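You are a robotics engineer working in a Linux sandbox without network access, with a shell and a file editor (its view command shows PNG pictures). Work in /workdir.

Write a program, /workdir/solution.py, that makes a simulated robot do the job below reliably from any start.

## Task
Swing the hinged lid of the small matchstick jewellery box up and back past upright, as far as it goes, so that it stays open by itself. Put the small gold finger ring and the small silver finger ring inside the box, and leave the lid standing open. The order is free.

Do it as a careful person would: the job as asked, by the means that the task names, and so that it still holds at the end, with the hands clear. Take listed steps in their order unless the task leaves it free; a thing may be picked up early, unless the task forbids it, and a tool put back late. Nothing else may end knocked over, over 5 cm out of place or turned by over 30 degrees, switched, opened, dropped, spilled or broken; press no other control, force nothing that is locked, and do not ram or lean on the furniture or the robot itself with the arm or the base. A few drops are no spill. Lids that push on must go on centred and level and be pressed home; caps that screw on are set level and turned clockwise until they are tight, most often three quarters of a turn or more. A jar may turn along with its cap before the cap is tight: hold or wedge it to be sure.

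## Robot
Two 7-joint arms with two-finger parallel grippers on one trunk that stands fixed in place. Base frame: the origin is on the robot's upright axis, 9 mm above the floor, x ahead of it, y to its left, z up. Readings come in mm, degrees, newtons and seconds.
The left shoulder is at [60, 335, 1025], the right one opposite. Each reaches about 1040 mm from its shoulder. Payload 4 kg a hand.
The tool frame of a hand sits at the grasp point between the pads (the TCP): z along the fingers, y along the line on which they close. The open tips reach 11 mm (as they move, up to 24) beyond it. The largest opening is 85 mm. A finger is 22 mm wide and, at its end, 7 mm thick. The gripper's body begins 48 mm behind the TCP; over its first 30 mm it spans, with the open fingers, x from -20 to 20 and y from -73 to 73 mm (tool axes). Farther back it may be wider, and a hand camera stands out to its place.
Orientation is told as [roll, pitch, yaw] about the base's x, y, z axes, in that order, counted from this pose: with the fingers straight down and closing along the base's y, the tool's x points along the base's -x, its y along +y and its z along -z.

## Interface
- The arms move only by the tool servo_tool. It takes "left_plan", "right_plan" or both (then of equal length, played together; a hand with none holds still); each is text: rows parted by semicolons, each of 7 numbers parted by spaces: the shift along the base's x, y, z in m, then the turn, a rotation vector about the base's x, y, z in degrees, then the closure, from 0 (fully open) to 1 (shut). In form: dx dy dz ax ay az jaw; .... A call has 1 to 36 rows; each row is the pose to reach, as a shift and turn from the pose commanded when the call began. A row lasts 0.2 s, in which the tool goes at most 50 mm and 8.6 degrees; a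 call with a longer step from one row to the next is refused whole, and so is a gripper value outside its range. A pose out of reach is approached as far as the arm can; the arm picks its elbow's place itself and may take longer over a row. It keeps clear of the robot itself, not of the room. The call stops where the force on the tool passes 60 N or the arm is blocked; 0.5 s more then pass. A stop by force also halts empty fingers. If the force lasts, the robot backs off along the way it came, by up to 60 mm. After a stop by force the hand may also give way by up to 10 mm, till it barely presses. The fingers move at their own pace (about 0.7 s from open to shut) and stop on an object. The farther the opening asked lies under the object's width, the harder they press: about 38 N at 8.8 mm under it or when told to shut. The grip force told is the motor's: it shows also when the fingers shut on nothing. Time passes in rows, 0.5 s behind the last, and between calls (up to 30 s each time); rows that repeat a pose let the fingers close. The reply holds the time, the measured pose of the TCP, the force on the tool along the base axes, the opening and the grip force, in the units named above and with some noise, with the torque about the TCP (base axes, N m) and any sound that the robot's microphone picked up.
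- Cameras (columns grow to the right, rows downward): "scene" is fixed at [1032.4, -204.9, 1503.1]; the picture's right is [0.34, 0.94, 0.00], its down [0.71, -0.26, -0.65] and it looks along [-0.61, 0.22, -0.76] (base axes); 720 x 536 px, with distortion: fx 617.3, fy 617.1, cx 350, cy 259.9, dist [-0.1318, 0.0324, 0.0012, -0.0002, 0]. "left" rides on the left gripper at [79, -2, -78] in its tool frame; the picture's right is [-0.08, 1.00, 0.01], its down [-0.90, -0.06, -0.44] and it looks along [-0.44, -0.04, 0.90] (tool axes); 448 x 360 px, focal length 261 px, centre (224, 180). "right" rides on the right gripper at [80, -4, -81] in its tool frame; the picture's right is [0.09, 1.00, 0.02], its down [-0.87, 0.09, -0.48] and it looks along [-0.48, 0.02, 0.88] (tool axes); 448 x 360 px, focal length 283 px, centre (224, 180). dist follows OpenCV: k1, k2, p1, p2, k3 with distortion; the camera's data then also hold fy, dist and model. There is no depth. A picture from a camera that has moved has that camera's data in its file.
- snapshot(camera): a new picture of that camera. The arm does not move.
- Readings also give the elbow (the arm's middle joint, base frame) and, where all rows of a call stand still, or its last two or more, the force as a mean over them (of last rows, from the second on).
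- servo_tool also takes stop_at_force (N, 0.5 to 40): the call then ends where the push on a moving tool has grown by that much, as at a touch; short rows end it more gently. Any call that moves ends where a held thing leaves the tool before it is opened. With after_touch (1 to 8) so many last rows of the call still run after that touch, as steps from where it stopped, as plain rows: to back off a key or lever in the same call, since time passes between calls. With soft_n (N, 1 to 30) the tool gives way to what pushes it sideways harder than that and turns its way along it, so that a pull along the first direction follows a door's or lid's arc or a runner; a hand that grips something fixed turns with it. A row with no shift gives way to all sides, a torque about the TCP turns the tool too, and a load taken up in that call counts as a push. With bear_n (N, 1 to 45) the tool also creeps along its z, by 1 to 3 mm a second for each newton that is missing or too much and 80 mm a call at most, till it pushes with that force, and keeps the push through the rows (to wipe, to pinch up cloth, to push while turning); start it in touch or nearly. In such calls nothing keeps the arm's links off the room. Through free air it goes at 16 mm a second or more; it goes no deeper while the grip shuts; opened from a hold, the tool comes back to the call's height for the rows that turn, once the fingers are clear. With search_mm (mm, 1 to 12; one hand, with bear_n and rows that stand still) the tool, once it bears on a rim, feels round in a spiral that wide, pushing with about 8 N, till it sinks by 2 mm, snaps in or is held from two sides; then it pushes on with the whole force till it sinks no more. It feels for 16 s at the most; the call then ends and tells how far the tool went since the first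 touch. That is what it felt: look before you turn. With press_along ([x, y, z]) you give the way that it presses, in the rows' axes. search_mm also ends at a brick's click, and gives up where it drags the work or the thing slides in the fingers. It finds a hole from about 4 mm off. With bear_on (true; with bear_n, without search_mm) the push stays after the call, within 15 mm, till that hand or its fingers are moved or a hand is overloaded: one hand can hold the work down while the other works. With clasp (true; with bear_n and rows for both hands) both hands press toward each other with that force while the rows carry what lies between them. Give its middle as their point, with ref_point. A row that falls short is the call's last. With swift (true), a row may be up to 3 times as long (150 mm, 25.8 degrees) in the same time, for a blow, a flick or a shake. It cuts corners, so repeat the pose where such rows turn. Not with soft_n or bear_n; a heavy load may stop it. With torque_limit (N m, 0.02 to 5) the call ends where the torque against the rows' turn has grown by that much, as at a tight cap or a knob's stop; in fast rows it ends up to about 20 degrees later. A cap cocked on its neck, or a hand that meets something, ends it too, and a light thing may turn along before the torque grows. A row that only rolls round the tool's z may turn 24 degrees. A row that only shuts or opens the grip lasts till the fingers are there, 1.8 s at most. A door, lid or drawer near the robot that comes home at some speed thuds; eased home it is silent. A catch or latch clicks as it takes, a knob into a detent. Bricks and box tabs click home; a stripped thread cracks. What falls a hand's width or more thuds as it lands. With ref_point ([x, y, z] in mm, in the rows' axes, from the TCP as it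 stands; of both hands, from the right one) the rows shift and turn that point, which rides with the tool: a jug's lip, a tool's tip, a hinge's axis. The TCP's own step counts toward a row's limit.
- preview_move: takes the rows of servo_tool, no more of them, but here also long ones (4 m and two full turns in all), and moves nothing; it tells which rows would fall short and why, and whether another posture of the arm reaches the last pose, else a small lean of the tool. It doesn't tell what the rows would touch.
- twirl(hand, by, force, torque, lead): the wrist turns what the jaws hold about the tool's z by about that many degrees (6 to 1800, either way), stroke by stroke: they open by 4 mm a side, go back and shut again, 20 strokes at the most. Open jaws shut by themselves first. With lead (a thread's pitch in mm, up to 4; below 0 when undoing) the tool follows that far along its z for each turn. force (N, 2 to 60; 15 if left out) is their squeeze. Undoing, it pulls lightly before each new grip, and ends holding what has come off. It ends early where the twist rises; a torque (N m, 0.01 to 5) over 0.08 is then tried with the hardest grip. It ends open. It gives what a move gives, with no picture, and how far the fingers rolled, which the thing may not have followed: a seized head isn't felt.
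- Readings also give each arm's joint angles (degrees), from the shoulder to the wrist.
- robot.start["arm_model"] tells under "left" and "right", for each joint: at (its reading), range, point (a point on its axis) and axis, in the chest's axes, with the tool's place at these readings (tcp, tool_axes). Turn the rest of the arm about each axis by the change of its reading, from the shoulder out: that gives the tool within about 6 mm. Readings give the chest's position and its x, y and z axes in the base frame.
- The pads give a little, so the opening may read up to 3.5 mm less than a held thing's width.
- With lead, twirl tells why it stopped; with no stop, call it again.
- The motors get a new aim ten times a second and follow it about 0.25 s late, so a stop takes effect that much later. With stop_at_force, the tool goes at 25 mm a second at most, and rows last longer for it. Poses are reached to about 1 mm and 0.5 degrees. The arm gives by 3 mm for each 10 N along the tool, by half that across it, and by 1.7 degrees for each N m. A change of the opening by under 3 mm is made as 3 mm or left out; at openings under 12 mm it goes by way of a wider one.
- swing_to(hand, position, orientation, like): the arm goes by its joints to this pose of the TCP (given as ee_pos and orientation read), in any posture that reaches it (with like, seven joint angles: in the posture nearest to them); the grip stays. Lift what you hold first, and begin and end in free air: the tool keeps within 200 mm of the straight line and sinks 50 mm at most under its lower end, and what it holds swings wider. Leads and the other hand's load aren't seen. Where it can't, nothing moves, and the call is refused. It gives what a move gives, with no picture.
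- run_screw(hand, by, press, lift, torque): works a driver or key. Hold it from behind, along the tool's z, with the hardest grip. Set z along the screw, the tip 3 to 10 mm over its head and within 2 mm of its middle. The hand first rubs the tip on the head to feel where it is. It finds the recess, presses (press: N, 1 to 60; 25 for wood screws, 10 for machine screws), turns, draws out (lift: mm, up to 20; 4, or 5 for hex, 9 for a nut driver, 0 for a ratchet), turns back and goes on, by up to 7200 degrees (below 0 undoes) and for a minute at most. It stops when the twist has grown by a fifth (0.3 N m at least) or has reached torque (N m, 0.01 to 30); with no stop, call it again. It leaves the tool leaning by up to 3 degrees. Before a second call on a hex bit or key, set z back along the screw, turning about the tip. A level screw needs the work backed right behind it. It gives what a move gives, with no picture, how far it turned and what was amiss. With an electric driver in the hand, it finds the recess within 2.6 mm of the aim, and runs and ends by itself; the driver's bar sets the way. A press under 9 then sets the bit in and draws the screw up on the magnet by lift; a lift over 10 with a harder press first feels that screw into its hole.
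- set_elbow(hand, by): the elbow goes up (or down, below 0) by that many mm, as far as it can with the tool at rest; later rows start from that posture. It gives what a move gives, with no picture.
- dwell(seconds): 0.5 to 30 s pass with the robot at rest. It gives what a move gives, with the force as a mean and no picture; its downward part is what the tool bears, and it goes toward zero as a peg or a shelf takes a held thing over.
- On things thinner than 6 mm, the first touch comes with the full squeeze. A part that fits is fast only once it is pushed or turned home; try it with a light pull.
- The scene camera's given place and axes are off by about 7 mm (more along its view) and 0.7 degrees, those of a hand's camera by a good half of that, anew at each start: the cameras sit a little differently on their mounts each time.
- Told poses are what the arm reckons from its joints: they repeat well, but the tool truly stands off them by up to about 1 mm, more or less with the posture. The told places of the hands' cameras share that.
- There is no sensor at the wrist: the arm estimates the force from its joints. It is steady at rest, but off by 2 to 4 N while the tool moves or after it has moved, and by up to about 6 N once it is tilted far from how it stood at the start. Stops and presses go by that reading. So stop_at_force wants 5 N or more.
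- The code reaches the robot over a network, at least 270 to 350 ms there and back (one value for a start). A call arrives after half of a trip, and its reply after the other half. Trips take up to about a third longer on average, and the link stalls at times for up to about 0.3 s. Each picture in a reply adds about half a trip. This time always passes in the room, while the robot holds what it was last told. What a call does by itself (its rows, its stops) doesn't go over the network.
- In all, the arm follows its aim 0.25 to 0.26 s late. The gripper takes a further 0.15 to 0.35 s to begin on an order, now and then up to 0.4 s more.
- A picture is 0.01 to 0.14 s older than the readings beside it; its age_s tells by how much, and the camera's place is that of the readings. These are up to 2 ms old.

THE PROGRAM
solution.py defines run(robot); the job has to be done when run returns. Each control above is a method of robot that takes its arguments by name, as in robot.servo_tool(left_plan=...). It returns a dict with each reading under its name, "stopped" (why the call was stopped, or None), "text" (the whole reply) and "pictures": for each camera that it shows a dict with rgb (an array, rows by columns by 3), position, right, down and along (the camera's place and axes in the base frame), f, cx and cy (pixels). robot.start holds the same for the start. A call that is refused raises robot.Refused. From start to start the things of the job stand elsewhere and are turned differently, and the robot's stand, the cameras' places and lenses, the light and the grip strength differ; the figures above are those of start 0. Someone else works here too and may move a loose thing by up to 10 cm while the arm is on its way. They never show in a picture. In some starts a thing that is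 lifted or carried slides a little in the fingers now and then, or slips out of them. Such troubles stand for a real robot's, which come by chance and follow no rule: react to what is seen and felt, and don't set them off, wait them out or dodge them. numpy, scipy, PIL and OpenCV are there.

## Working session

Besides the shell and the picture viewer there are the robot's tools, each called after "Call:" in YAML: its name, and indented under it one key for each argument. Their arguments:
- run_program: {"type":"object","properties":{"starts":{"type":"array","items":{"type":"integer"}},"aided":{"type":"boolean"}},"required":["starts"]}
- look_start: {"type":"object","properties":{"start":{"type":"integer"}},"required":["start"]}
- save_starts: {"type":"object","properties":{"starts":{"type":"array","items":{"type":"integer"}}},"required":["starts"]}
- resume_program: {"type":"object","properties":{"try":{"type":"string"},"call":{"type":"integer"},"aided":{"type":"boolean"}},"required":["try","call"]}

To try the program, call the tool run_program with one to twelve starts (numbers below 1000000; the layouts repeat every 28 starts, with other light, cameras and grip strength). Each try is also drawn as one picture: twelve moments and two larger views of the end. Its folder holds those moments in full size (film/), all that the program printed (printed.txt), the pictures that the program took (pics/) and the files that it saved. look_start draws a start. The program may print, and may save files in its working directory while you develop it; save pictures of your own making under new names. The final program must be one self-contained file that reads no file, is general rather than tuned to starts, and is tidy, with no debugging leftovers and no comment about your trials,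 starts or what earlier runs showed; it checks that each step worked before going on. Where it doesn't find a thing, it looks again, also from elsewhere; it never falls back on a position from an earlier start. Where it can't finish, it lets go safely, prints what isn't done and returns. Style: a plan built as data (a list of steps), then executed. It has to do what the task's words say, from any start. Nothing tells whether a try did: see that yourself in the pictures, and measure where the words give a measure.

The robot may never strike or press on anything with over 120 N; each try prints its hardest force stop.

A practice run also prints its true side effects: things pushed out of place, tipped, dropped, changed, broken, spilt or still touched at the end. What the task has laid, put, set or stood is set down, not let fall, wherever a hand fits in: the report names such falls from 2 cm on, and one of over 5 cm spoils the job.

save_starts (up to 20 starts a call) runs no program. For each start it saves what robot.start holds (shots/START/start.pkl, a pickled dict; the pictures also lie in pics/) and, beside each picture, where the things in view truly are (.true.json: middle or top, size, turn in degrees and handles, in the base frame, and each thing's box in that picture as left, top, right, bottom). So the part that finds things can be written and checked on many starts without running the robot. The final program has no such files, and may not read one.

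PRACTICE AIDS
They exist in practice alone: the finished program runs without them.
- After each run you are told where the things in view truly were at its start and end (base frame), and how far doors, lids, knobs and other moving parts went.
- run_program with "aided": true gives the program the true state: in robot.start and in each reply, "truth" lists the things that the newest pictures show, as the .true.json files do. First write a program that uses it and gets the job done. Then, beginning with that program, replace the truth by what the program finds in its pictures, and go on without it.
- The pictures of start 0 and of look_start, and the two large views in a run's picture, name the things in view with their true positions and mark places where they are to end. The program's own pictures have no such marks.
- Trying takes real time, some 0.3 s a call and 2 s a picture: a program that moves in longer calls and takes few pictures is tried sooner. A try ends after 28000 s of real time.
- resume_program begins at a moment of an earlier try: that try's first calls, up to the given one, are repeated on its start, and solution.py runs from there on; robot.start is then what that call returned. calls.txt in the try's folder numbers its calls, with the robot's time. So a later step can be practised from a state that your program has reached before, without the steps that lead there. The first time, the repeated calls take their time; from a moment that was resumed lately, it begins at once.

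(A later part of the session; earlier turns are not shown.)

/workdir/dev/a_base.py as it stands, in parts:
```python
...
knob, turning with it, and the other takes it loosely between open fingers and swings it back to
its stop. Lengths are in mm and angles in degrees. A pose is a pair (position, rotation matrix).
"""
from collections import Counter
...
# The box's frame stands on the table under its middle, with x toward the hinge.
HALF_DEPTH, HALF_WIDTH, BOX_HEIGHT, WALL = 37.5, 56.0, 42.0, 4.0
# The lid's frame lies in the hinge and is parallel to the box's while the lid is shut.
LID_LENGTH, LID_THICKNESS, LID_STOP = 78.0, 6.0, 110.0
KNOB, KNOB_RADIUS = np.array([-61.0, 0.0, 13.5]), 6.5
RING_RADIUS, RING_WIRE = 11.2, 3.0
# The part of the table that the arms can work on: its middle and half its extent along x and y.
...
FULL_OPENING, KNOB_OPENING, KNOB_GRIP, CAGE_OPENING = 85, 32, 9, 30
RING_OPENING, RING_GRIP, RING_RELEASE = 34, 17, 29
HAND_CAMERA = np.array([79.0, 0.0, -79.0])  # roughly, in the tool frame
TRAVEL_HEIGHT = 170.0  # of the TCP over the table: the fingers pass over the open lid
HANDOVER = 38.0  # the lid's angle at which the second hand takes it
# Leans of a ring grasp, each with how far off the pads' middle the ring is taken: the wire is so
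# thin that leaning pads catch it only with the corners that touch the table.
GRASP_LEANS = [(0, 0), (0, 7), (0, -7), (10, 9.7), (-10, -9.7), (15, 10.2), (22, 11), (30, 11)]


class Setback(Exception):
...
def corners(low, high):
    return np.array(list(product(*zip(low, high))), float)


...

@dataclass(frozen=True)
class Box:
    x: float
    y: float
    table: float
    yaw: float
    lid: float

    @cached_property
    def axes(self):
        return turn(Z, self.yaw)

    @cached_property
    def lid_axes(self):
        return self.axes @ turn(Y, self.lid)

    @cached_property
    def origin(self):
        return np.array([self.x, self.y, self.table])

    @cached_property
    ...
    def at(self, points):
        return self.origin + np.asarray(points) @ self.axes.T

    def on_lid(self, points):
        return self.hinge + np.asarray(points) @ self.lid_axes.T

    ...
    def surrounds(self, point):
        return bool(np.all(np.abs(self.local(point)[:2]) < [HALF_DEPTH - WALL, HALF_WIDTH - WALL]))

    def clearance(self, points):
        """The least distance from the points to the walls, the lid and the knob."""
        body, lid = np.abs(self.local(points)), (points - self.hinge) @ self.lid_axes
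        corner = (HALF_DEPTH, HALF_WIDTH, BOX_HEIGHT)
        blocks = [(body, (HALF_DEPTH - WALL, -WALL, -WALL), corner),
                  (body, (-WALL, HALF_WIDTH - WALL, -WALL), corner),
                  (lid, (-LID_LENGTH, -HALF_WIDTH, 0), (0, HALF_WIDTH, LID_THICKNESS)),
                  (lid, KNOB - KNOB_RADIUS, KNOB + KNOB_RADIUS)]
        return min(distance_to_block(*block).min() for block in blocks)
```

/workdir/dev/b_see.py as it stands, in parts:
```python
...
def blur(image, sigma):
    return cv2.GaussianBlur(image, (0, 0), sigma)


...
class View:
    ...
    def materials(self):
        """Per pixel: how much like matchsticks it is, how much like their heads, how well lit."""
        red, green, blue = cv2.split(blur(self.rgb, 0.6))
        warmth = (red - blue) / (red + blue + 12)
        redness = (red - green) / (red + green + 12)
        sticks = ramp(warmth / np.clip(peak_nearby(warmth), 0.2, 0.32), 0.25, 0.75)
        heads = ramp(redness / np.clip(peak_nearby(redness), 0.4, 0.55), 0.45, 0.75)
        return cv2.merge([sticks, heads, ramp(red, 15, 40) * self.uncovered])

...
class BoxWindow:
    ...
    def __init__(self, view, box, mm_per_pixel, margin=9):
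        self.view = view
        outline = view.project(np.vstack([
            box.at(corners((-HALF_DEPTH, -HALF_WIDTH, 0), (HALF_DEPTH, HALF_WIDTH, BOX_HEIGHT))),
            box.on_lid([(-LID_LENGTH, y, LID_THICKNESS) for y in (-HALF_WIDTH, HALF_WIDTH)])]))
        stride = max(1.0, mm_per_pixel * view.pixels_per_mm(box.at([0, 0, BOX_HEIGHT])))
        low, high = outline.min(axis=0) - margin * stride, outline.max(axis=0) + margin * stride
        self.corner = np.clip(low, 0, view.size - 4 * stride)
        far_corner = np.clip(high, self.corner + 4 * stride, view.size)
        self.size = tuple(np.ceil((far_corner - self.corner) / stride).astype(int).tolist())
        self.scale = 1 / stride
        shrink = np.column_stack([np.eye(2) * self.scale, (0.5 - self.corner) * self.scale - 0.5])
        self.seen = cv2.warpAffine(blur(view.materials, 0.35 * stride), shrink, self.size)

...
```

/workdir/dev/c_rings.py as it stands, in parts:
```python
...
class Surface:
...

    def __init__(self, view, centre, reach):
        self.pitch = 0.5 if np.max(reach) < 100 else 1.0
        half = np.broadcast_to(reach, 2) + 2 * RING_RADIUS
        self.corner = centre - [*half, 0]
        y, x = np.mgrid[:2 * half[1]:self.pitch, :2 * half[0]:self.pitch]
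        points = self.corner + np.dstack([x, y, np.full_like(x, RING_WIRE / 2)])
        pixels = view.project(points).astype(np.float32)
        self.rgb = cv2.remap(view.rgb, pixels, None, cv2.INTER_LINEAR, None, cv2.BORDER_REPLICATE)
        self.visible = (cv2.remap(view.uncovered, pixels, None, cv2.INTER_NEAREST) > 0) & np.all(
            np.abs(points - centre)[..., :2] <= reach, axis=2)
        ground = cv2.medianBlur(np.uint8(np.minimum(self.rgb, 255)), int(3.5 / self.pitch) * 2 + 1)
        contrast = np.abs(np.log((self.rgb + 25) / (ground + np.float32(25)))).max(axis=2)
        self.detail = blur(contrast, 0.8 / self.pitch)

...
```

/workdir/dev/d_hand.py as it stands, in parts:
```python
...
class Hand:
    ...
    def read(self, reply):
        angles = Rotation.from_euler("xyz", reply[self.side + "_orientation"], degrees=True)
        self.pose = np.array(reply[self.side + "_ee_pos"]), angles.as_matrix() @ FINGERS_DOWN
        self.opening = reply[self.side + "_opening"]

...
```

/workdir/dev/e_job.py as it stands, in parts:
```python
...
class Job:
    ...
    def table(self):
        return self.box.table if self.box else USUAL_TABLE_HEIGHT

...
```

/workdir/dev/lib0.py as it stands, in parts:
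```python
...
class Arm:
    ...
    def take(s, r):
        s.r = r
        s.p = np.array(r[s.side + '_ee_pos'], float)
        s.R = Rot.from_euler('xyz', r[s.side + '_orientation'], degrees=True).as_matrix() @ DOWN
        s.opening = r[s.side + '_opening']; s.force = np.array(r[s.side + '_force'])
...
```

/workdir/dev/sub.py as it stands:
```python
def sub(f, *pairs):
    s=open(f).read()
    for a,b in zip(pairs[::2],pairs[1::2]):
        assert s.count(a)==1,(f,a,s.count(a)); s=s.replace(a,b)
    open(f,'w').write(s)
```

```bash
cd /workdir && cat dev/z_log.py dev/x4.py dev/x3.py dev/build.sh dev/sub.py dev/pre.py; ls runs | tail -40
```

```text
# ---- development only
import sys, pickle, traceback
np.set_printoptions(precision=1, suppress=True, linewidth=200)
_LOG = open('trace.txt', 'w')
def _p(*a): print(*a, file=_LOG, flush=True)
def _b(b): return f'({b.x:.1f} {b.y:.1f} {b.table:.1f} yaw {b.yaw:.1f} lid {b.lid:.1f})'
_fit = fit_box
def fit_box(views, box, free, **k):
    r = _fit(views, box, free, **k)
    who = sys._getframe(1).f_code.co_name
    if not k and sys._getframe(2).f_code.co_name not in ('boxes_in', '<listcomp>', '<genexpr>') and r[1] > 0.53: _p('   fit', who, len(views), _b(r[0]), f'{r[1]:.2f}')
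    return r
_cal = calibrate_on_pads
def calibrate_on_pads(shots):
    r = _cal(shots); _p('   cal', r[0], r[1]); return r
_rings = Surface.rings
def _r(self):
    r = _rings(self); _p('   rings', [(x.metal, x.position, round(float(x.score), 2)) for x in r]); return r
Surface.rings = _r
_choose = choose_grasp
def choose_grasp(ring, hands, box, least_room):
    margins = least_room; r = _choose(ring, hands, box, margins)
    _p('   grasp', margins, r and (r[0].side, Rotation.from_matrix(r[1][1] @ FINGERS_DOWN).as_euler('xyz', degrees=True), (ring.position - r[1][0]) @ r[1][1], round(room_for_gripper(box, [r[1]], 34), 1)))
    return r
_SHOTS = []
_look = Hand.look
def _l(self):
    v = _look(self); _SHOTS.append(dict(n=self.robot.n, who=sys._getframe(1).f_code.co_name, cam=self.side, pose=self.pose, opening=self.opening, cast=self.cast, correction=self.correction)); return v
Hand.look = _l
class _Proxy:
    def __init__(self, robot): self.r, self.start, self.Refused, self.n = robot, robot.start, robot.Refused, 0
    def __getattr__(self, name):
        def call(**k):
            f = sys._getframe(1); chain = []
            while f and f.f_code.co_name != 'run': chain.append(f.f_code.co_name); f = f.f_back
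            try: r = getattr(self.r, name)(**k)
            except self.Refused as e: _p('REFUSED', name, str(e)[:150]); raise
            self.n += 1
            side = k.get('hand') or ('left' if 'left_plan' in k else 'right' if 'right_plan' in k else None)
            who = '<'.join(c for c in chain if c not in ('move', 'picture', '_l', 'look'))
            if side: _p(self.n, r['t'], name[:5], side[0], np.array(r[side + '_ee_pos']), np.array(r[side + '_orientation']).round().astype(int), r[side + '_opening'], np.array(r[side + '_joint angles']).round().astype(int), np.array(r[side + '_force']), who, (r['stopped'] or '')[:60], [v for q, v in r.items() if 'sound' in q or 'heard' in q] or '')
            else: _p(self.n, 'snap', k.get('camera'), who)
            return r
        return call
_run = run
def run(robot):
    try: _run(_Proxy(robot))
    finally: pickle.dump(_SHOTS, open('shots.pkl', 'wb'))

def run(robot):
    job = Job(robot); job.hands['right'].park(); job.calibrate_camera('left'); job.find_box(); h = job.hands['left']
    ring = job.find_ring('gold'); sg = 1
    for off, press, lean, roll, d in [(9, 0, 0, 0, (30, 0)), (9, 3, 0, 0, (-30, 0)), (13, 0, 0, 0, (30, 0)), (0, 0, 0, 0, (0, -30)), (11, 0, 25, 0, (30, 0)), (11, 0, 25, 0, (-30, 0)), (11, 0, 25, 0, (0, 30)), (11, 0, 25, 20, (0, -30)), (11, 0, 25, 20, (30, 0)), (11, 0, 45, 0, (-30, 0)), (11, 0, 45, 0, (0, 30)), (11, 0, 10, 0, (-30, 0)), (0, 0, 0, 30, (0, -30))]:
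        R = pointing(0, lean) @ turn(X, roll)
        tips = np.array([(x, y, tip_length(0)) for x in (-11, 11) for y in (-6, 6)])
        G = standing_on(ring.position, R, [off, 5 * np.sign(roll), tip_length(0)], tips)
        h.move(raised(G, 145), raised(G, 45), opening=0.01); h.move(raised(G, 8), step=5, touch=8)
        t = h.move(raised(G, -10), step=1, touch=6); z = h.pose[0][2] - G[0][2]
        P = raised(h.aim, -press)
        try: h.move(P, (P[0] + [*d, 0], R), step=8)
        except Setback as e: print(e)
        h.picture()
        h.move(raised(h.aim, 145)); p = ring.position
        ring = job.find_ring('gold'); print((off, press, lean, roll), d, t, round(z, 1), (ring.position - p).round(1))
    h.park()

def run(robot):
    import pickle
    st = robot.start
    if 'arm_model' not in st: st['arm_model'] = {s: dict(point=[[0,0,0],[59.7,335*g,0],[0,0,0],[59.7,335*g,420.8],[0,0,0],[59.7,335*g,735.2]], tcp=[59.7,335*g,735.2+309.5]) for s, g in (('left',1),('right',-1))}
    h = Hand(robot, 'left'); h.asked_opening = 17
    def safe(*a, **k):
        try: h.move(*a, **k); return '.'
        except Setback as e: return 'F' + str(e).split('limit at ')[1][:3] if 'limit at' in str(e) else 'L'
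    p = carried(h.pose, [0, 0, 23]); p[2] = 764.3
    G = standing_on(p, pointing(6, 0), [0, 0, 23], fingertips(29))
    h.move(raised(G, 6)); print('first', safe(raised(G, 2), step=2), safe(h.aim, h.aim, opening=29))
    for lean, hs in [(4, (0.5, 0.5, 0, 1, -1.5, -1.5, 2, 2)), (0, (0.5, 0.5, 0, 1, -1.5, 2)), (12, (0.5, 0, 1, -1.5, 2))]:
        out = []
        for z in hs:
            safe(raised(G, 3), raised(G, 3), opening=29); h.move(raised(G, -5), step=1, touch=6); t = h.pose[0][2] - G[0][2]
            a = safe(h.aim, h.aim, opening=17); b = safe(raised(G, 6))
            rim = (p + circle(RING_RADIUS) - G[0]) @ G[1]
            P = standing_on(p, pointing(6, lean), rim.mean(0), np.vstack([rim, fingertips(29)]))
            b += safe(raised(P, 6)); h.move(raised(P, z), step=2, touch=6); o = h.opening; zz = h.pose[0][2] - P[0][2]
            out.append(f'{z}: t{t:.1f} z{zz:.1f} {o} ' + a + b + safe(h.aim, h.aim, opening=29))
        print(lean, ' | '.join(out))
    safe(raised(G, 3), raised(G, 3), opening=29); h.move(raised(G, 80))
cd /workdir; cat dev/a_base.py dev/b_see.py dev/c_rings.py dev/d_hand.py dev/e_job.py $1 > solution.py; python -c "import solution" && wc -l solution.py; rm -rf __pycache__ trace.txt
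def sub(f, *pairs):
    s=open(f).read()
    for a,b in zip(pairs[::2],pairs[1::2]):
        assert s.count(a)==1,(f,a,s.count(a)); s=s.replace(a,b)
    open(f,'w').write(s)
import time
for f in ('a_base','b_see','c_rings','data'): exec(open(f'dev/{f}.py').read())
007_start1
007_start2
008_start10
008_start11
008_start12
008_start13
008_start3
008_start4
008_start5
008_start6
008_start7
008_start8
008_start9
009_start0
009_start6
010_start11
010_start5
011_start11
011_start5
012_start11
012_start5
013_start0
014_start29
014_start30
014_start31
014_start32
014_start33
014_start34
014_start35
014_start36
014_start37
014_start38
014_start39
014_start6
015_start35
016_start35
017_start35
018_start32
019_start39
019_start9
```

```bash
cd /workdir && cat runs/014_start32/printed.txt; cut -c1-230 runs/014_start32/trace.txt | sed -n '55,200p'; ls runs/014_start32 runs/014_start32/pics | tail -50
```

```text
Setback while trying to put the silver ring in the box: the right hand stopped: stopped in row 12 (right hand): the held thing left the tool; the commanded pose is now the measured one
Setback while trying to put the silver ring in the box: the right hand stopped: stopped in row 16 (right hand): the held thing left the tool; the commanded pose is now the measured one
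Setback while trying to put the silver ring in the box: no hand can get at the silver ring
Setback while trying to put the silver ring in the box: no hand can get at the silver ring
Setback while trying to put the silver ring in the box: the right hand stopped: out of reach
Setback while trying to put the silver ring in the box: no hand can get at the silver ring
Setback while trying to check the lid and the rings: the silver ring is not seen in the box
Setback while trying to check the lid and the rings: the silver ring is not seen in the box
Not done: the silver ring is not seen in the box.
43 snap left measure_lid<open_lid
   fit measure_lid 1 (691.4 -44.6 751.4 yaw -1.0 lid 34.8) 0.82
44 76.2 servo l [668.   44.3 862.1] [-61  24  31] 29.5 [-29  75 -62  89 -16  17 161] [0.4 1.2 2.3] open_lid  
45 78.1 servo l [680.4   5.8 842.4] [-61  24  31] 29.5 [-24  79 -62  86 -11  15 156] [-1.1  2.6  0.7] open_lid  
46 79.8 servo r [691.4 -49.5 863.6] [11 -6 13] 27.6 [ 35  60  44  53 130 -75  15] [ 1.1 -2.3  2.1] grip<open_lid  
47 81.3 servo r [688.4 -54.5 893.1] [11 -6 13] 28.1 [ 35  58  44  52 131 -78  15] [-0.2  0.9  0.8] open_lid  
48 83.3 servo r [ 598.4 -204.1  963.1] [  0 -12   0] 28.1 [ 49  38  59  86 143 -63  15] [0.5 0.8 1.5] open_lid  
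49 88.0 servo l [752.5  13.6 856.9] [ 13  63 123] 29.5 [-15  73 -45  68 -37  32 100] [0.  0.4 1.3] open_lid  
50 89.9 servo l [732.3  72.9 887.5] [ 13  63 123] 29.5 [-22  68 -47  74 -36  34 101] [ 2.   0.4 -0.3] withdraw<open_lid  
51 91.0 servo l [731.7  74.2 921.5] [ 13  63 123] 29.5 [-23  65 -47  74 -36  36  98] [1.  0.4 1.7] withdraw<open_lid  
52 snap left measure_lid<open_lid
   fit measure_lid 1 (691.2 -44.0 751.4 yaw -3.6 lid 110.1) 0.82
53 93.5 servo r [ 449.8 -279.7 1060.1] [  0   0 -15] 28.1 [ 60  21  74  92 159 -82   1] [-0.9  0.8  2.5] park<open_lid  
54 109.0 swing r [ 450.2 -279.6 1059.7] [  0   0 -15] 28.1 [-25  16 -42  89  11  79 146] [-0.7 -0.1  2.4] park<open_lid  
55 113.0 servo l [ 450.3  280.  1060.2] [ 0  0 15] 29.5 [-29  18 -49  89  14  79 144] [-0.2 -1.6  0. ] park<open_lid  
56 114.2 swing l [ 449.5  280.1 1059.5] [ 0  0 15] 29.5 [-26  16 -43  89  12  79 146] [ 0.2 -1.7  1.9] park<open_lid  
57 117.4 servo l [570.5  17.8 927.8] [0 0 0] 85.2 [ 15  50 -39  60  29  78 131] [-0.4  0.9  0.6] look_down_at<find_ring<stow_ring  
58 snap left look_down_at<find_ring<stow_ring
   rings [('gold', array([546.8,  16.8, 751.4]), 0.9)]
   grasp 1 ('left', array([ 0. ,  0. , -3.2]), array([ 0. ,  0. , 22.9]), np.float64(82.9))
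59 119.8 servo l [547.2  16.5 819.8] [ 0  0 -4] 34.0 [ 15  55 -37  73  33  63 129] [ 0.6 -0.3  2.1] pick_up<move_ring<stow_ring  
60 snap left pick_up<move_ring<stow_ring
   rings [('gold', array([545.4,  16.4, 751.4]), 0.9)]
61 123.6 servo l [545.   15.9 780.4] [ 0  0 -3] 34.0 [ 15  57 -35  76  35  57 126] [-2.1  1.4  2.4] feel_table<pick_up<move_ring<stow_ring  
62 126.9 servo l [544.8  16.1 773.9] [ 0  0 -3] 34.0 [ 16  58 -35  76  35  57 126] [-1.5  0.5  2.6] feel_table<pick_up<move_ring<stow_ring stopped in row 12 (left hand): the force on the tool changed 
63 128.8 servo l [545.5  16.  774.8] [ 0  0 -3] 21.6 [ 16  58 -35  76  35  57 126] [-1.4 -0.9  4.3] grip<pick_up<move_ring<stow_ring  
64 130.3 servo l [545.9  16.7 793.6] [ 0  0 -3] 21.6 [ 15  56 -36  75  34  59 127] [ 0.5  1.3 -0.3] pick_up<move_ring<stow_ring  
65 133.6 servo l [688.8 -25.5 826.6] [ 0 -4 -4] 21.6 [ 24  72 -34  28  35  81 144] [1.  0.1 0.7] move_ring<stow_ring  
66 snap left move_ring<stow_ring
   fit track_box 1 (692.3 -44.8 751.0 yaw -3.1 lid 110.0) 0.85
67 135.3 servo l [688.7 -26.9 827.2] [ 0 -8 -3] 21.6 [ 22  68 -33  38  36  73 139] [-0.7 -0.5 -0.1] move_ring<stow_ring  
68 137.8 servo l [687.3 -26.1 791.1] [ 0 -8 -3] 21.6 [ 22  70 -32  41  37  69 138] [ 0.8 -0.7  2.1] move_ring<stow_ring  
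69 139.8 servo l [688.2 -26.5 780. ] [ 0 -8 -3] 21.6 [ 22  70 -32  41  37  68 138] [ 0.1 -1.   1.8] move_ring<stow_ring  
70 141.5 servo l [688.2 -26.5 780.1] [ 0 -8 -3] 28.8 [ 22  70 -32  41  37  68 138] [ 0.2 -0.8  1.9] grip<move_ring<stow_ring  
71 143.4 servo l [677.8 -26.3 849.6] [ 0 -8 -3] 28.8 [ 22  65 -33  41  36  74 139] [0.7 0.8 0.3] withdraw<move_ring<stow_ring  
72 144.8 servo l [678. -26. 922.] [ 0 -8 -3] 28.8 [ 24  62 -34  32  34  84 142] [0.  0.  1.6] withdraw<move_ring<stow_ring  
73 147.8 servo l [ 450.2  280.1 1059.9] [ 0  0 15] 28.8 [-26  16 -44  90  11  79 147] [-0.3 -0.6 -0.2] park<hand_for<find_ring<move_ring<stow_ring  
74 148.9 swing l [ 450.3  280.3 1060. ] [ 0  0 15] 28.8 [-26  17 -44  89  12  79 146] [-0.2 -2.1  0.8] park<hand_for<find_ring<move_ring<stow_ring  
75 151.7 servo r [692.7 -27.1 927.9] [ 0 -6  0] 85.2 [ 19  62 -34  31  33  87 144] [-1.2  1.2  0.9] look_down_at<find_ring<move_ring<stow_ring  
76 snap right look_down_at<find_ring<move_ring<stow_ring
   rings [('gold', array([694.8, -26.9, 751. ]), 0.94)]
   fit track_box 1 (693.2 -45.1 751.0 yaw -3.7 lid 110.0) 0.71
77 155.0 servo r [ 647.4 -426.2  925.8] [0 0 0] 85.2 [-26  50 -38  62  29  77 172] [-0.9  1.7  1.9] look_down_at<find_ring<stow_ring  
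78 snap right look_down_at<find_ring<stow_ring
   rings [('silver', array([ 625.8, -425.2,  751. ]), 0.87)]
   grasp 1 ('right', array([  0. ,   0. , -39.1]), array([ 0. ,  0. , 22.9]), np.float64(260.0))
79 158.1 servo r [ 626.2 -424.9  818.5] [  0   0 -39] 34.0 [-24  52 -28  75  25  59 133] [0.6 0.8 1.1] pick_up<move_ring<stow_ring  
80 snap right pick_up<move_ring<stow_ring
   rings [('silver', array([ 624.9, -425.6,  751. ]), 0.9)]
81 161.3 servo r [ 625.1 -425.2  780.4] [  0   0 -39] 34.0 [-23  55 -26  77  27  54 132] [-0.5  0.8  1.2] feel_table<pick_up<move_ring<stow_ring  
82 164.3 servo r [ 624.8 -425.8  774. ] [  0   0 -39] 34.0 [-23  55 -26  77  27  54 132] [-0.8  0.3  3.5] feel_table<pick_up<move_ring<stow_ring stopped in row 10 (right hand): the force on the tool change 
83 165.9 servo r [ 625.  -425.4  774.8] [  0   0 -39] 22.3 [-23  55 -26  77  27  54 132] [-1.  0.  4.] grip<pick_up<move_ring<stow_ring  
84 167.4 servo r [ 625.3 -425.9  793.5] [  0   0 -39] 22.3 [-24  54 -27  76  26  56 133] [ 0.  -0.8 -1. ] pick_up<move_ring<stow_ring  
85 170.6 servo r [ 650.4 -280.4  792.8] [  0  -2 -25] 16.1 [-10  55 -29  74  29  57 130] [-0.1 -0.3  0.8] move_ring<stow_ring stopped in row 12 (right hand): the held thing left the tool 
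86 171.9 servo r [ 650.4 -280.3  792.6] [  0  -2 -25] 16.1 [-10  55 -29  74  29  56 130] [0.  0.  0.8] grip<clear_hands  
87 173.5 servo r [ 650.4 -280.4  792.6] [  0  -2 -25] 28.8 [-10  55 -29  74  29  56 130] [0.1 0.  0.8] grip<clear_hands  
88 175.4 servo r [ 648.6 -279.9  863.1] [  1  -2 -25] 28.8 [-10  50 -32  71  27  64 132] [-1.   0.5  0.7] withdraw<clear_hands  
89 176.7 servo r [ 647.9 -280.1  922.9] [  1  -2 -25] 28.8 [-10  47 -33  66  25  72 134] [-0.3  0.3  0.9] withdraw<clear_hands  
90 178.8 servo r [ 449.7 -280.5 1059.7] [  0   0 -15] 28.8 [-26  16 -44  90  12  78 146] [-0.5  1.2  1. ] park<clear_hands  
91 179.9 swing r [ 449.7 -279.9 1059.6] [  0   0 -15] 28.8 [-26  16 -44  90  11  78 146] [-0.9 -0.4  1.3] park<clear_hands  
92 182.6 servo r [697.9 -44.8 927.7] [ 0 -6  0] 85.2 [ 17  61 -35  33  34  86 144] [0.3 1.7 1.2] look_down_at<find_box  
93 snap right look_down_at<find_box
   fit <genexpr> 1 (692.8 -45.2 751.1 yaw -3.4 lid 110.0) 0.72
94 185.9 servo r [ 673.1 -280.4  926.3] [0 0 0] 84.8 [-10  52 -38  56  30  80 159] [-0.1 -0.1  1. ] look_down_at<find_ring<stow_ring  
95 snap right look_down_at<find_ring<stow_ring
   rings [('silver', array([ 647. , -301.8,  751.1]), 0.9)]
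   grasp 1 ('right', array([  0. ,   0. , -26.9]), array([ 0. ,  0. , 22.9]), np.float64(132.6))
96 188.8 servo r [ 647.1 -302.6  818.9] [  0   0 -27] 34.4 [-12  54 -31  71  28  62 132] [0.1 1.2 1.2] pick_up<move_ring<stow_ring  
97 snap right pick_up<move_ring<stow_ring
   rings [('silver', array([ 646.6, -302.7,  751.1]), 0.88)]
98 191.9 servo r [ 646.6 -302.9  780.1] [  0   0 -27] 34.4 [-12  57 -30  73  30  58 131] [-1.6  0.4  1.9] feel_table<pick_up<move_ring<stow_ring  
99 195.0 servo r [ 646.7 -303.3  773.9] [  0   0 -27] 34.4 [-12  58 -30  73  30  57 131] [-0.9 -0.3  2.1] feel_table<pick_up<move_ring<stow_ring stopped in row 11 (right hand): the force on the tool change 
100 196.9 servo r [ 647.2 -302.6  774.8] [  0   0 -27] 22.3 [-12  58 -30  73  30  57 131] [-1.4 -1.2  2.5] grip<pick_up<move_ring<stow_ring  
101 198.4 servo r [ 647.  -302.8  793.6] [  0   0 -27] 22.3 [-12  56 -30  72  29  59 131] [-0.6  1.9  1. ] pick_up<move_ring<stow_ring  
102 202.3 servo r [ 681.7 -101.8  828.6] [ 0 -3 -8] 16.1 [  9  61 -33  53  32  70 136] [-0.2  0.   1.2] move_ring<stow_ring stopped in row 16 (right hand): the held thing left the tool 
103 203.6 servo r [ 681.7 -101.7  828.7] [ 0 -4 -8] 16.1 [  9  61 -33  54  32  70 136] [0.3 0.7 1.3] grip<clear_hands  
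104 205.3 servo r [ 681.7 -101.7  828.6] [ 0 -4 -8] 28.8 [  9  61 -33  54  32  70 136] [0.3 0.8 1.2] grip<clear_hands  
105 207.2 servo r [ 677.3 -101.1  899. ] [ 0 -4 -8] 28.8 [  9  57 -34  49  31  78 137] [0.3 1.  0.3] withdraw<clear_hands  
106 208.3 servo r [ 677.  -101.   921.1] [ 0 -3 -8] 28.8 [ 10  56 -34  47  30  81 138] [-1.8  0.6  1.4] withdraw<clear_hands  
107 211.0 servo r [ 449.6 -280.1 1059.9] [  0   0 -15] 28.8 [-25  16 -43  90  11  79 146] [-1.5 -0.3  1.2] park<clear_hands  
108 212.1 swing r [ 450.1 -279.9 1059.8] [  0   0 -15] 28.8 [-25  16 -43  90  11  79 146] [-1.7 -0.3  1.3] park<clear_hands  
109 215.0 servo r [697.  -45.4 927.2] [ 0 -6  0] 85.2 [ 17  61 -35  34  33  85 144] [-0.4  0.9  2.2] look_down_at<find_box  
110 snap right look_down_at<find_box
   fit <genexpr> 1 (692.7 -45.3 751.0 yaw -3.4 lid 110.0) 0.72
111 217.5 servo r [ 704.9 -101.7  925.8] [0 0 0] 85.2 [ 13  64 -35  26  31  94 152] [-1.4  1.2  1.2] look_down_at<find_ring<stow_ring  
112 snap right look_down_at<find_ring<stow_ring
   rings [('gold', array([694.3, -25.2, 751. ]), 0.93)]
113 220.9 servo r [ 689.8 -124.3  926.7] [  0   0 -70] 85.2 [ 11  58 -26  37  22  87  84] [-0.8  0.8  1.1] look_down_at<find_ring<stow_ring  
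114 snap right look_down_at<find_ring<stow_ring
   rings [('gold', array([693.3, -27.2, 751. ]), 0.95)]
115 224.2 servo r [ 449.9 -280.3 1060.1] [  0   0 -15] 85.2 [-30  18 -50  90  14  79 144] [-0.4  0.5  1.3] park<overviews<ring_guesses<find_ring<stow_ring  
116 225.6 swing r [ 450.  -280.4 1059.9] [  0   0 -15] 85.2 [-26  16 -43  90  11  79 146] [-2.3 -0.2  1.6] park<overviews<ring_guesses<find_ring<stow_ring  
117 snap scene overviews<ring_guesses<find_ring<stow_ring
   rings [('gold', array([706.6, -26.4, 751. ]), 0.83), ('silver', array([ 694.6, -113.4,  751. ]), 0.65)]
118 229.7 servo r [ 709.2 -113.6  927.5] [ 0 -3  0] 85.2 [ 10  61 -35  34  32  88 151] [-1.5 -0.1  1.3] look_down_at<find_ring<stow_ring  
119 snap right look_down_at<find_ring<stow_ring
   rings [('gold', array([694.2, -24.8, 751. ]), 0.94), ('silver', array([ 677.2, -112.8,  751. ]), 0.65)]
   fit track_box 1 (692.8 -45.8 751.0 yaw -3.1 lid 110.0) 0.74
   grasp 1 None
120 232.5 servo r [ 708.2 -112.8  926.7] [ 0 -3  0] 85.2 [ 10  61 -35  34  32  87 150] [-0.7 -0.3  1.2] grip<clear_hands  
121 233.8 servo r [ 708.2 -112.8  926.6] [ 0 -3  0] 85.2 [ 10  61 -35  34  32  87 150] [-0.6 -0.3  0.9] grip<clear_hands  
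122 237.1 servo r [ 450.7 -280.  1060.8] [  0   0 -15] 85.2 [-29  18 -50  89  14  80 144] [-0.7 -0.7  0.4] park<clear_hands  
123 239.2 swing r [ 450.  -280.1 1059.8] [  0   0 -15] 85.2 [-26  16 -44  90  12  79 146] [-0.3 -1.5  2.1] park<clear_hands  
124 242.1 servo r [697.3 -45.4 926.5] [ 0 -6  0] 85.2 [ 16  61 -35  34  34  85 145] [-1.6 -0.3 -0.5] look_down_at<find_box  
125 snap right look_down_at<find_box
   fit <genexpr> 1 (692.9 -45.3 751.0 yaw -3.4 lid 110.0) 0.71
126 244.4 servo r [ 699.9 -112.7  926.3] [0 0 0] 85.2 [ 11  62 -36  31  31  91 152] [-1.3  1.8  2. ] look_down_at<find_ring<stow_ring  
127 snap right look_down_at<find_ring<stow_ring
   rings [('gold', array([693.8, -25.2, 751. ]), 0.96), ('silver', array([ 677.8, -113.2,  751. ]), 0.69)]
   fit track_box 1 (692.9 -45.7 751.0 yaw -3.2 lid 110.0) 0.75
   grasp 1 None
128 246.5 servo r [ 700.1 -112.8  926.5] [0 0 0] 85.2 [ 11  62 -36  31  32  91 152] [-1.1  1.   1.1] grip<clear_hands  
129 247.7 servo r [ 700.1 -112.8  926.5] [0 0 0] 85.2 [ 11  62 -36  31  32  91 152] [-1.1  1.   1.3] grip<clear_hands  
130 250.4 servo r [ 449.7 -279.9 1060.2] [  0   0 -15] 85.2 [-26  16 -44  90  12  79 146] [-2.2 -0.6  1.7] park<clear_hands  
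131 251.6 swing r [ 450.2 -279.7 1060.1] [  0   0 -15] 85.2 [-26  17 -44  89  12  79 146] [-2.5 -0.6  2. ] park<clear_hands  
132 254.2 servo r [696.1 -45.3 926. ] [ 0 -6  0] 85.2 [ 17  61 -36  34  34  86 144] [-1.4 -0.5  0.6] look_down_at<find_box  
133 snap right look_down_at<find_box
   fit <genexpr> 1 (692.7 -45.0 751.0 yaw -3.4 lid 110.0) 0.72
134 256.6 servo r [ 701.  -113.1  925.8] [0 0 0] 85.2 [ 10  63 -37  30  32  92 152] [-1.8  0.5  1.9] look_down_at<find_ring<stow_ring  
135 snap right look_down_at<find_ring<stow_ring
   rings [('gold', array([694.4, -25.6, 751. ]), 0.94)]
136 260.0 servo r [ 685.8 -136.   926.3] [  0   0 -70] 85.2 [  9  57 -26  41  21  85  84] [-0.7  0.8  2.3] look_down_at<find_ring<stow_ring  
137 snap right look_down_at<find_ring<stow_ring
   rings []
138 263.0 servo r [ 450.  -280.1 1060.1] [  0   0 -15] 85.2 [-34  20 -57  90  17  80 141] [-0.7  0.1  0.8] park<overviews<ring_guesses<find_ring<stow_ring  
139 264.7 swing r [ 450.2 -279.7 1059.6] [  0   0 -15] 85.2 [-26  16 -44  90  12  79 146] [-1.1 -0.1  2.2] park<overviews<ring_guesses<find_ring<stow_ring  
140 snap scene overviews<ring_guesses<find_ring<stow_ring
   rings [('gold', array([706.6, -26.4, 751. ]), 0.83), ('silver', array([ 694.6, -113.4,  751. ]), 0.66)]
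141 268.8 servo r [ 708.6 -114.1  928. ] [ 0 -3  0] 85.2 [ 10  61 -36  34  32  88 150] [-2.1 -1.4  1.3] look_down_at<find_ring<stow_ring  
142 snap right look_down_at<find_ring<stow_ring
   rings [('gold', array([694.2, -24.8, 751. ]), 0.94)]
143 272.8 servo r [ 702.3 -134.7  925.8] [  0   0 -70] 85.2 [ 10  60 -26  34  22  88  86] [-1.2  0.6  0.9] look_down_at<find_ring<stow_ring  
144 snap right look_down_at<find_ring<stow_ring
   rings []
145 276.2 servo r [702.  -26.4 928.2] [ 0 -9  0] 85.2 [ 19  60 -32  36  33  82 143] [0.1 0.7 1.8] look_down_at<find_ring<stow_ring  
146 snap right look_down_at<find_ring<stow_ring
   rings [('gold', array([694.2, -26.8, 751. ]), 0.94)]
147 279.5 servo r [679.5  39.  923.1] [ -7 -33 -39] 85.2 [ 44  77 -10   2  45 102 101] [ 0.2 -0.2  1.9] look_down_at<find_ring<stow_ring  
148 280.9 servo r [679.5  38.7 923.3] [ -7 -33 -39] 85.2 [ 44  77 -10   2  45 102 101] [ 0.4 -0.4  2. ] grip<clear_hands  
149 282.1 servo r [679.5  38.7 923.2] [ -7 -33 -39] 85.2 [ 44  77 -10   2  45 102 101] [ 0.2 -0.5  1.8] grip<clear_hands  
150 285.9 servo r [ 449.7 -280.1 1060.1] [  0   0 -15] 85.2 [-19  14 -33  90   8  78 150] [-2.2 -0.8  1.1] park<clear_hands  
151 287.4 swing r [ 450.3 -280.2 1059.9] [  0   0 -15] 85.2 [-25  16 -43  89  11  79 146] [-1.8 -1.1  1.7] park<clear_hands  
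152 290.0 servo r [697.  -44.5 927.4] [ 0 -6  0] 85.2 [ 17  61 -34  34  33  86 144] [0.3 0.3 1.4] look_down_at<find_box  
153 snap right look_down_at<find_box
   fit <genexpr> 1 (693.0 -45.2 751.0 yaw -3.4 lid 110.0) 0.72
154 292.7 servo r [ 708.7 -113.5  927.6] [ 0 -3  0] 85.2 [ 10  61 -35  34  32  87 151] [ 0.2 -1.6  1.9] look_down_at<find_ring<stow_ring  
119_right.json
119_right.png
135_right.json
135_right.png
137_right.json
137_right.png
139_right.json
139_right.png
142_scene.json
142_scene.png
144_right.json
144_right.png
151_right.json
151_right.png
153_right.json
153_right.png
160_right.json
160_right.png
162_right.json
162_right.png
164_right.json
164_right.png
167_scene.json
167_scene.png
169_right.json
169_right.png
171_right.json
171_right.png
173_right.json
173_right.png
181_right.json
181_right.png
183_right.json
183_right.png
186_right.json
186_right.png
189_scene.json
189_scene.png
191_right.json
191_right.png
197_right.json
197_right.png
200_right.json
200_right.png
206_right.json
206_right.png
208_right.json
208_right.png
215_right.json
215_right.png
```

```bash
cd /workdir && cat dev/mos.py; ls runs/014_start32/pics | grep png | tr '\n' ' '; sed -n '105,125p' runs/014_start32/calls.txt | cut -c1-120
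```

```text
import sys,cv2,numpy as np,glob
def mosaic(ims,cols,w,out='dev/m0.png'):
    ims=[cv2.resize(i,(w,int(round(w*0.8))),interpolation=cv2.INTER_AREA if i.shape[1]>w else cv2.INTER_CUBIC) for i in ims]
    while len(ims)%cols: ims.append(np.zeros_like(ims[0]))
    cv2.imwrite(out,np.vstack([np.hstack(ims[i:i+cols]) for i in range(0,len(ims),cols)]))
if __name__=='__main__':
    ims=[]
    for f in sys.argv[3:]:
        i=cv2.imread(f); cv2.putText(i,f.split('/')[-1][:-4],(4,16),0,0.55,(255,0,255),2); ims.append(i)
    mosaic(ims,int(sys.argv[1]),int(sys.argv[2]))
000_left.png 000_right.png 000_scene.png 005_left.png 007_left.png 009_left.png 012_left.png 017_right.png 020_right.png 022_right.png 024_right.png 025_scene.png 027_right.png 031_scene.png 033_left.png 038_right.png 041_right.png 045_left.png 046_right.png 053_left.png 064_left.png 073_left.png 075_left.png 083_left.png 095_right.png 097_right.png 099_right.png 115_right.png 117_right.png 119_right.png 135_right.png 137_right.png 139_right.png 142_scene.png 144_right.png 151_right.png 153_right.png 160_right.png 162_right.png 164_right.png 167_scene.png 169_right.png 171_right.png 173_right.png 181_right.png 183_right.png 186_right.png 189_scene.png 191_right.png 197_right.png 200_right.png 206_right.png 208_right.png 215_right.png 105 207.2 s servo_tool
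106 208.3 s servo_tool
107 211.0 s servo_tool
108 212.1 s swing_to
109 215.0 s servo_tool
110 215.4 s snapshot
111 217.5 s servo_tool
112 218.0 s snapshot
113 220.9 s servo_tool
114 221.3 s snapshot
115 224.2 s servo_tool
116 225.6 s swing_to
117 226.0 s snapshot
118 229.7 s servo_tool
119 230.2 s snapshot
120 232.5 s servo_tool
121 233.8 s servo_tool
122 237.1 s servo_tool
123 239.2 s swing_to
124 242.1 s servo_tool
125 242.4 s snapshot
```

```bash
cd /workdir && P=runs/014_start32/pics; python dev/mos.py 3 520 $P/135_right.png $P/137_right.png $P/139_right.png $P/144_right.png $P/164_right.png $P/142_scene.png
```

```text
(no output)
```

View /workdir/dev/m0.png

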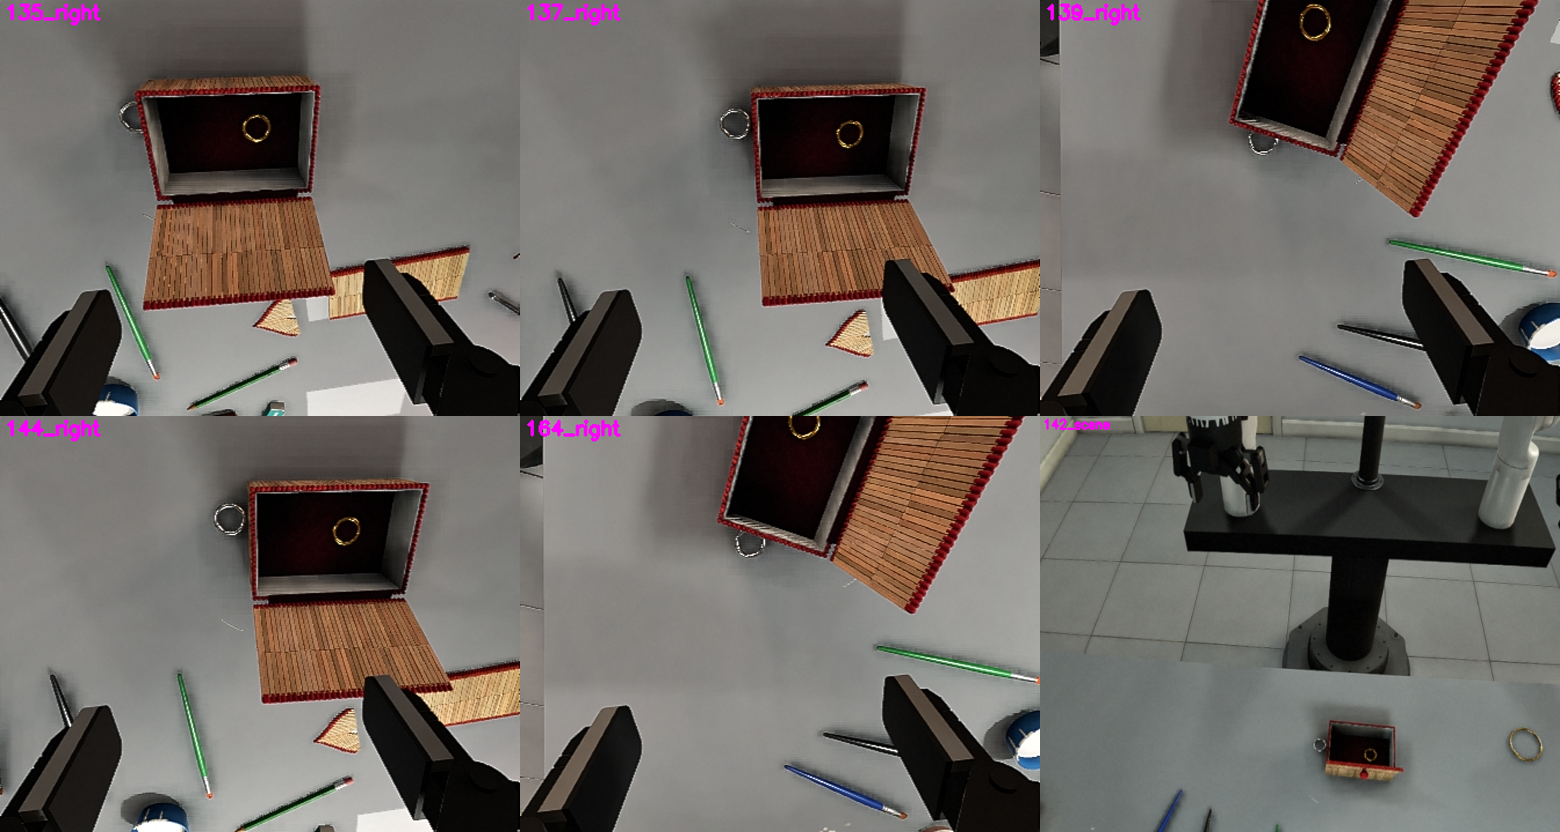

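```bash
cd /workdir && cp -r dev dev_bak1 2>/dev/null; cat > /tmp/ed.py <<'EOF'
exec(open('dev/sub.py').read())
sub('dev/a_base.py',
'''HALF_DEPTH, HALF_WIDTH, BOX_HEIGHT, WALL = 37.5, 56.0, 42.0, 4.0
''',
'''HALF_DEPTH, HALF_WIDTH, BOX_HEIGHT, WALL = 37.5, 56.0, 42.0, 4.0
BOX_CORNER = np.array([HALF_DEPTH, HALF_WIDTH, BOX_HEIGHT])
WALL_BLOCKS = [((HALF_DEPTH - WALL, -HALF_WIDTH, 0), BOX_CORNER),  # the other two lie opposite
               ((-HALF_DEPTH, HALF_WIDTH - WALL, 0), BOX_CORNER)]
''',
'''KNOB, KNOB_RADIUS =''',
'''LID_BLOCK = (-LID_LENGTH, -HALF_WIDTH, 0), (0, HALF_WIDTH, LID_THICKNESS)
KNOB, KNOB_RADIUS =''',
'''its stop. Lengths are in mm and angles in degrees. A pose is a pair (position, rotation matrix).
''',
'''its stop. Lengths are in mm and angles in degrees. A pose is a pair (position, rotation matrix),
a block a pair (low corner, high corner).
''',
'''RING_OPENING, RING_GRIP, RING_RELEASE = 34, 17, 29
''',
'''RING_OPENING, RING_GRIP, RING_RELEASE, SHUT = 34, 17, 29, 1
''',
'''# Leans of a ring grasp, each with how far off the pads' middle the ring is taken: the wire is so
# thin that leaning pads catch it only with the corners that touch the table.
GRASP_LEANS = [(0, 0), (0, 7), (0, -7), (10, 9.7), (-10, -9.7), (15, 10.2), (22, 11), (30, 11)]

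''',
'''

@dataclass(frozen=True)
class Hold:
    """A way to get hold of a ring: the fingers' opening and the stances that they may take.

    A stance is a lean and how far off the pads' middle the ring lies. The wire is so thin that
    leaning fingers catch it only with the corners that touch the table.
    """
    opening: float
    stances: list


PINCH = Hold(RING_OPENING,
             [(0, 0), (0, 7), (0, -7), (10, 9.7), (-10, -9.7), (15, 10.2), (22, 11), (30, 11)])
DRAG = Hold(SHUT, [(0, 11), (0, -11), (10, 11), (-10, -11), (25, 11), (45, 11)])

''',
'''        corner = (HALF_DEPTH, HALF_WIDTH, BOX_HEIGHT)
        blocks = [(body, (HALF_DEPTH - WALL, -WALL, -WALL), corner),
                  (body, (-WALL, HALF_WIDTH - WALL, -WALL), corner),
                  (lid, (-LID_LENGTH, -HALF_WIDTH, 0), (0, HALF_WIDTH, LID_THICKNESS)),
                  (lid, KNOB - KNOB_RADIUS, KNOB + KNOB_RADIUS)]
''',
'''        blocks = [*((body, *wall) for wall in WALL_BLOCKS), (lid, *LID_BLOCK),
                  (lid, KNOB - KNOB_RADIUS, KNOB + KNOB_RADIUS)]
''',
'''        return bool(np.all(np.abs(self.local(point)[:2]) < [HALF_DEPTH - WALL, HALF_WIDTH - WALL]))
''',
'''        return bool(np.all(np.abs(self.local(point)) < BOX_CORNER - WALL))

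    def outward(self, point):
        """The normal of the wall that is nearest to the point."""
        local = self.local(point)
        axis = np.argmax((np.abs(local) - BOX_CORNER)[:2])
        return self.axes[:, axis] * np.copysign(1, local[axis])

    def parts(self):
        """The corners of the lid and of each wall."""
        walls = [corners(*wall) * [sign, sign, 1] for wall, sign in product(WALL_BLOCKS, (1, -1))]
        return [self.on_lid(corners(*LID_BLOCK)), *self.at(walls)]
''')
sub('dev/b_see.py',
'''    @cached_property
    def uncovered(self):
        mask = np.ones(self.raw.shape[:2], np.float32)
        for points in self.covers:
''',
'''    def uncovered(self, covers=()):
        """Per pixel: 0 behind the view's own covers and the given ones (sets of corners), else 1."""
        mask = np.ones(self.raw.shape[:2], np.float32)
        for points in (*self.covers, *covers):
''',
'''* self.uncovered])''', '''* self.uncovered()])''',
'''            box.at(corners((-HALF_DEPTH, -HALF_WIDTH, 0), (HALF_DEPTH, HALF_WIDTH, BOX_HEIGHT))),
            box.on_lid([(-LID_LENGTH, y, LID_THICKNESS) for y in (-HALF_WIDTH, HALF_WIDTH)])]))
''', '''@@''',
'''np.vstack([
@@''', '''np.vstack(box.parts()))
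''')
sub('dev/c_rings.py',
'''def __init__(self, view, centre, reach):''', '''def __init__(self, view, centre, reach, covers=()):''',
'''        self.visible = (cv2.remap(view.uncovered, pixels, None, cv2.INTER_NEAREST) > 0) & np.all(
            np.abs(points - centre)[..., :2] <= reach, axis=2)
''',
'''        uncovered = cv2.remap(view.uncovered(covers), pixels, None, cv2.INTER_NEAREST) > 0
        self.visible = uncovered & np.all(np.abs(points - centre)[..., :2] <= reach, axis=2)
''',
'''blur(contrast, 0.8 / self.pitch)''', '''blur(np.where(uncovered, contrast, 0.02), 0.8 / self.pitch)''')
EOF
python /tmp/ed.py; cat dev/r2.py dev/data.py; cat dev/r4.py
```

```text
exec(open('dev/pre.py').read())
L=logs(); C=pickle.load(open('dev/cal.pkl','rb'))
R={}; F=[]; RING_LIKENESS=0.45
for s in L:
  for e in L[s]:
    t=e['tag'].split()[0]
    if t not in ('start','survey','over','near','check','hover') or e['truth'].get('matchstick jewellery box',{}).get('tilt',0)>2: continue
    tb=tbox(e); c,cast=C[s,e['cam']]; v=mkview(e,cast,c)
    tr={n:np.array(e['truth'][n+' ring']['centre'],float) for n in ('gold','silver') if n+' ring' in e['truth']}
    t0=time.time()
    if t in('start','survey'): S=Surface(v,np.array([*FIELD,tb.table]),FIELD_REACH)
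    elif t=='over': S=Surface(v,np.array([*tr[e['tag'].split()[1]][:2],tb.table]),130)
    elif t in('near','low'): S=Surface(v,np.array([*tr[e['tag'].split()[1]][:2],tb.table]),30)
    else: S=Surface(v,tb.at([0,0,0]),130)
    fs=S.rings(); dt=time.time()-t0
    for n,p in tr.items():
        if not v.shows(p,10) or (t in('over','near','low') and n!=e['tag'].split()[1]) or (t in('check','hover') and (not tb.surrounds(p) or p[2]>tb.table+10)): continue
        m=[(f,y) for f,y in zip(fs,getattr(S,'yellow',[])) if np.linalg.norm((f.position-p)[:2])<(30 if t=='start' else 7)]
        R.setdefault((t,n),[]).append([s,m[0][0].score*100,m[0][1]*100,np.linalg.norm((m[0][0].position-p)[:2]),dt] if m else [s,0,0,0,dt])
    for f in fs:
        if all(np.linalg.norm((f.position-p)[:2])>(30 if t=='start' else 7) for p in tr.values()): F.append((round(f.score,2),s,e['tag'],e['cam'],f.position))
np.set_printoptions(precision=1)
for k,v in sorted(R.items()):
    v=np.array(v); print(k,'dt %.2f'%v[:,4].mean(),'score',np.sort(v[:,1])[:4],'yellow',np.sort(v[:,2])[[0,1,-2,-1]],'err',v[:,3].max().round(1))
for f in sorted(F,key=lambda f:-f[0])[:6]: print(f)
import pickle,glob
def logs(pat='runs/00[78]_start*'):
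    out={}
    for d in glob.glob(pat):
        out[int(d.split('start')[1])]=pickle.load(open(d+'/log.pkl','rb'))
    return dict(sorted(out.items()))
def tbox(e):
    l=e['truth']['jewellery box lid']; yaw=np.degrees(np.arctan2(-l['axis'][0],l['axis'][1]))
    b=e['truth'].get('matchstick jewellery box')
    if b and abs(b['yaw']+90-yaw)<1: yaw=0.7*yaw+0.3*(b['yaw']+90)
    bx=Box(0,0,0,yaw,l['now'])
    ps=[np.array(l['pivot'])-bx.hinge, np.array(l['handles'][0])-bx.on_lid([-61.5,0,14]), np.array(l['centre'])-bx.on_lid([-39,0,3])]
    return Box(*np.mean(ps,axis=0),yaw,l['now'])
np.set_printoptions(precision=2,suppress=True,linewidth=200)
def mkview(e,cast,c):
    cov=[e['pose'][0]+corners(*b)@e['pose'][1].T for b in finger_blocks(e['opening'])] if e['pose'] is not None else []
    return View(e['pic'],cast,c,cov)
exec(open('dev/pre.py').read())
L=logs(); C=pickle.load(open('dev/cal.pkl','rb'))
R={}
for s in L:
  for e in L[s]:
    t=e['tag'].split()[0]
    if t not in ('start','survey','top','open','check','hover','end','pre') or e['truth'].get('matchstick jewellery box',{}).get('tilt',0)>2: continue
    tb=tbox(e); c,cast=C[s,e['cam']]; v=mkview(e,cast,c)
    t0=time.time(); fs=boxes_in(v,760 if t in('start','survey','top') else tb.table); dt=time.time()-t0
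    ok=lambda b: np.linalg.norm((b.origin-tb.origin)[:2])<35 and abs(b.yaw-tb.yaw)<8 and abs(b.lid-tb.lid)<10
    R.setdefault(t,[]).append([s,100*max([q for b,q in fs if ok(b)],default=0),100*max([q for b,q in fs if not ok(b)],default=0),dt*100])
for k,v in R.items(): print(k); print(np.array(v).T.astype(int))
```

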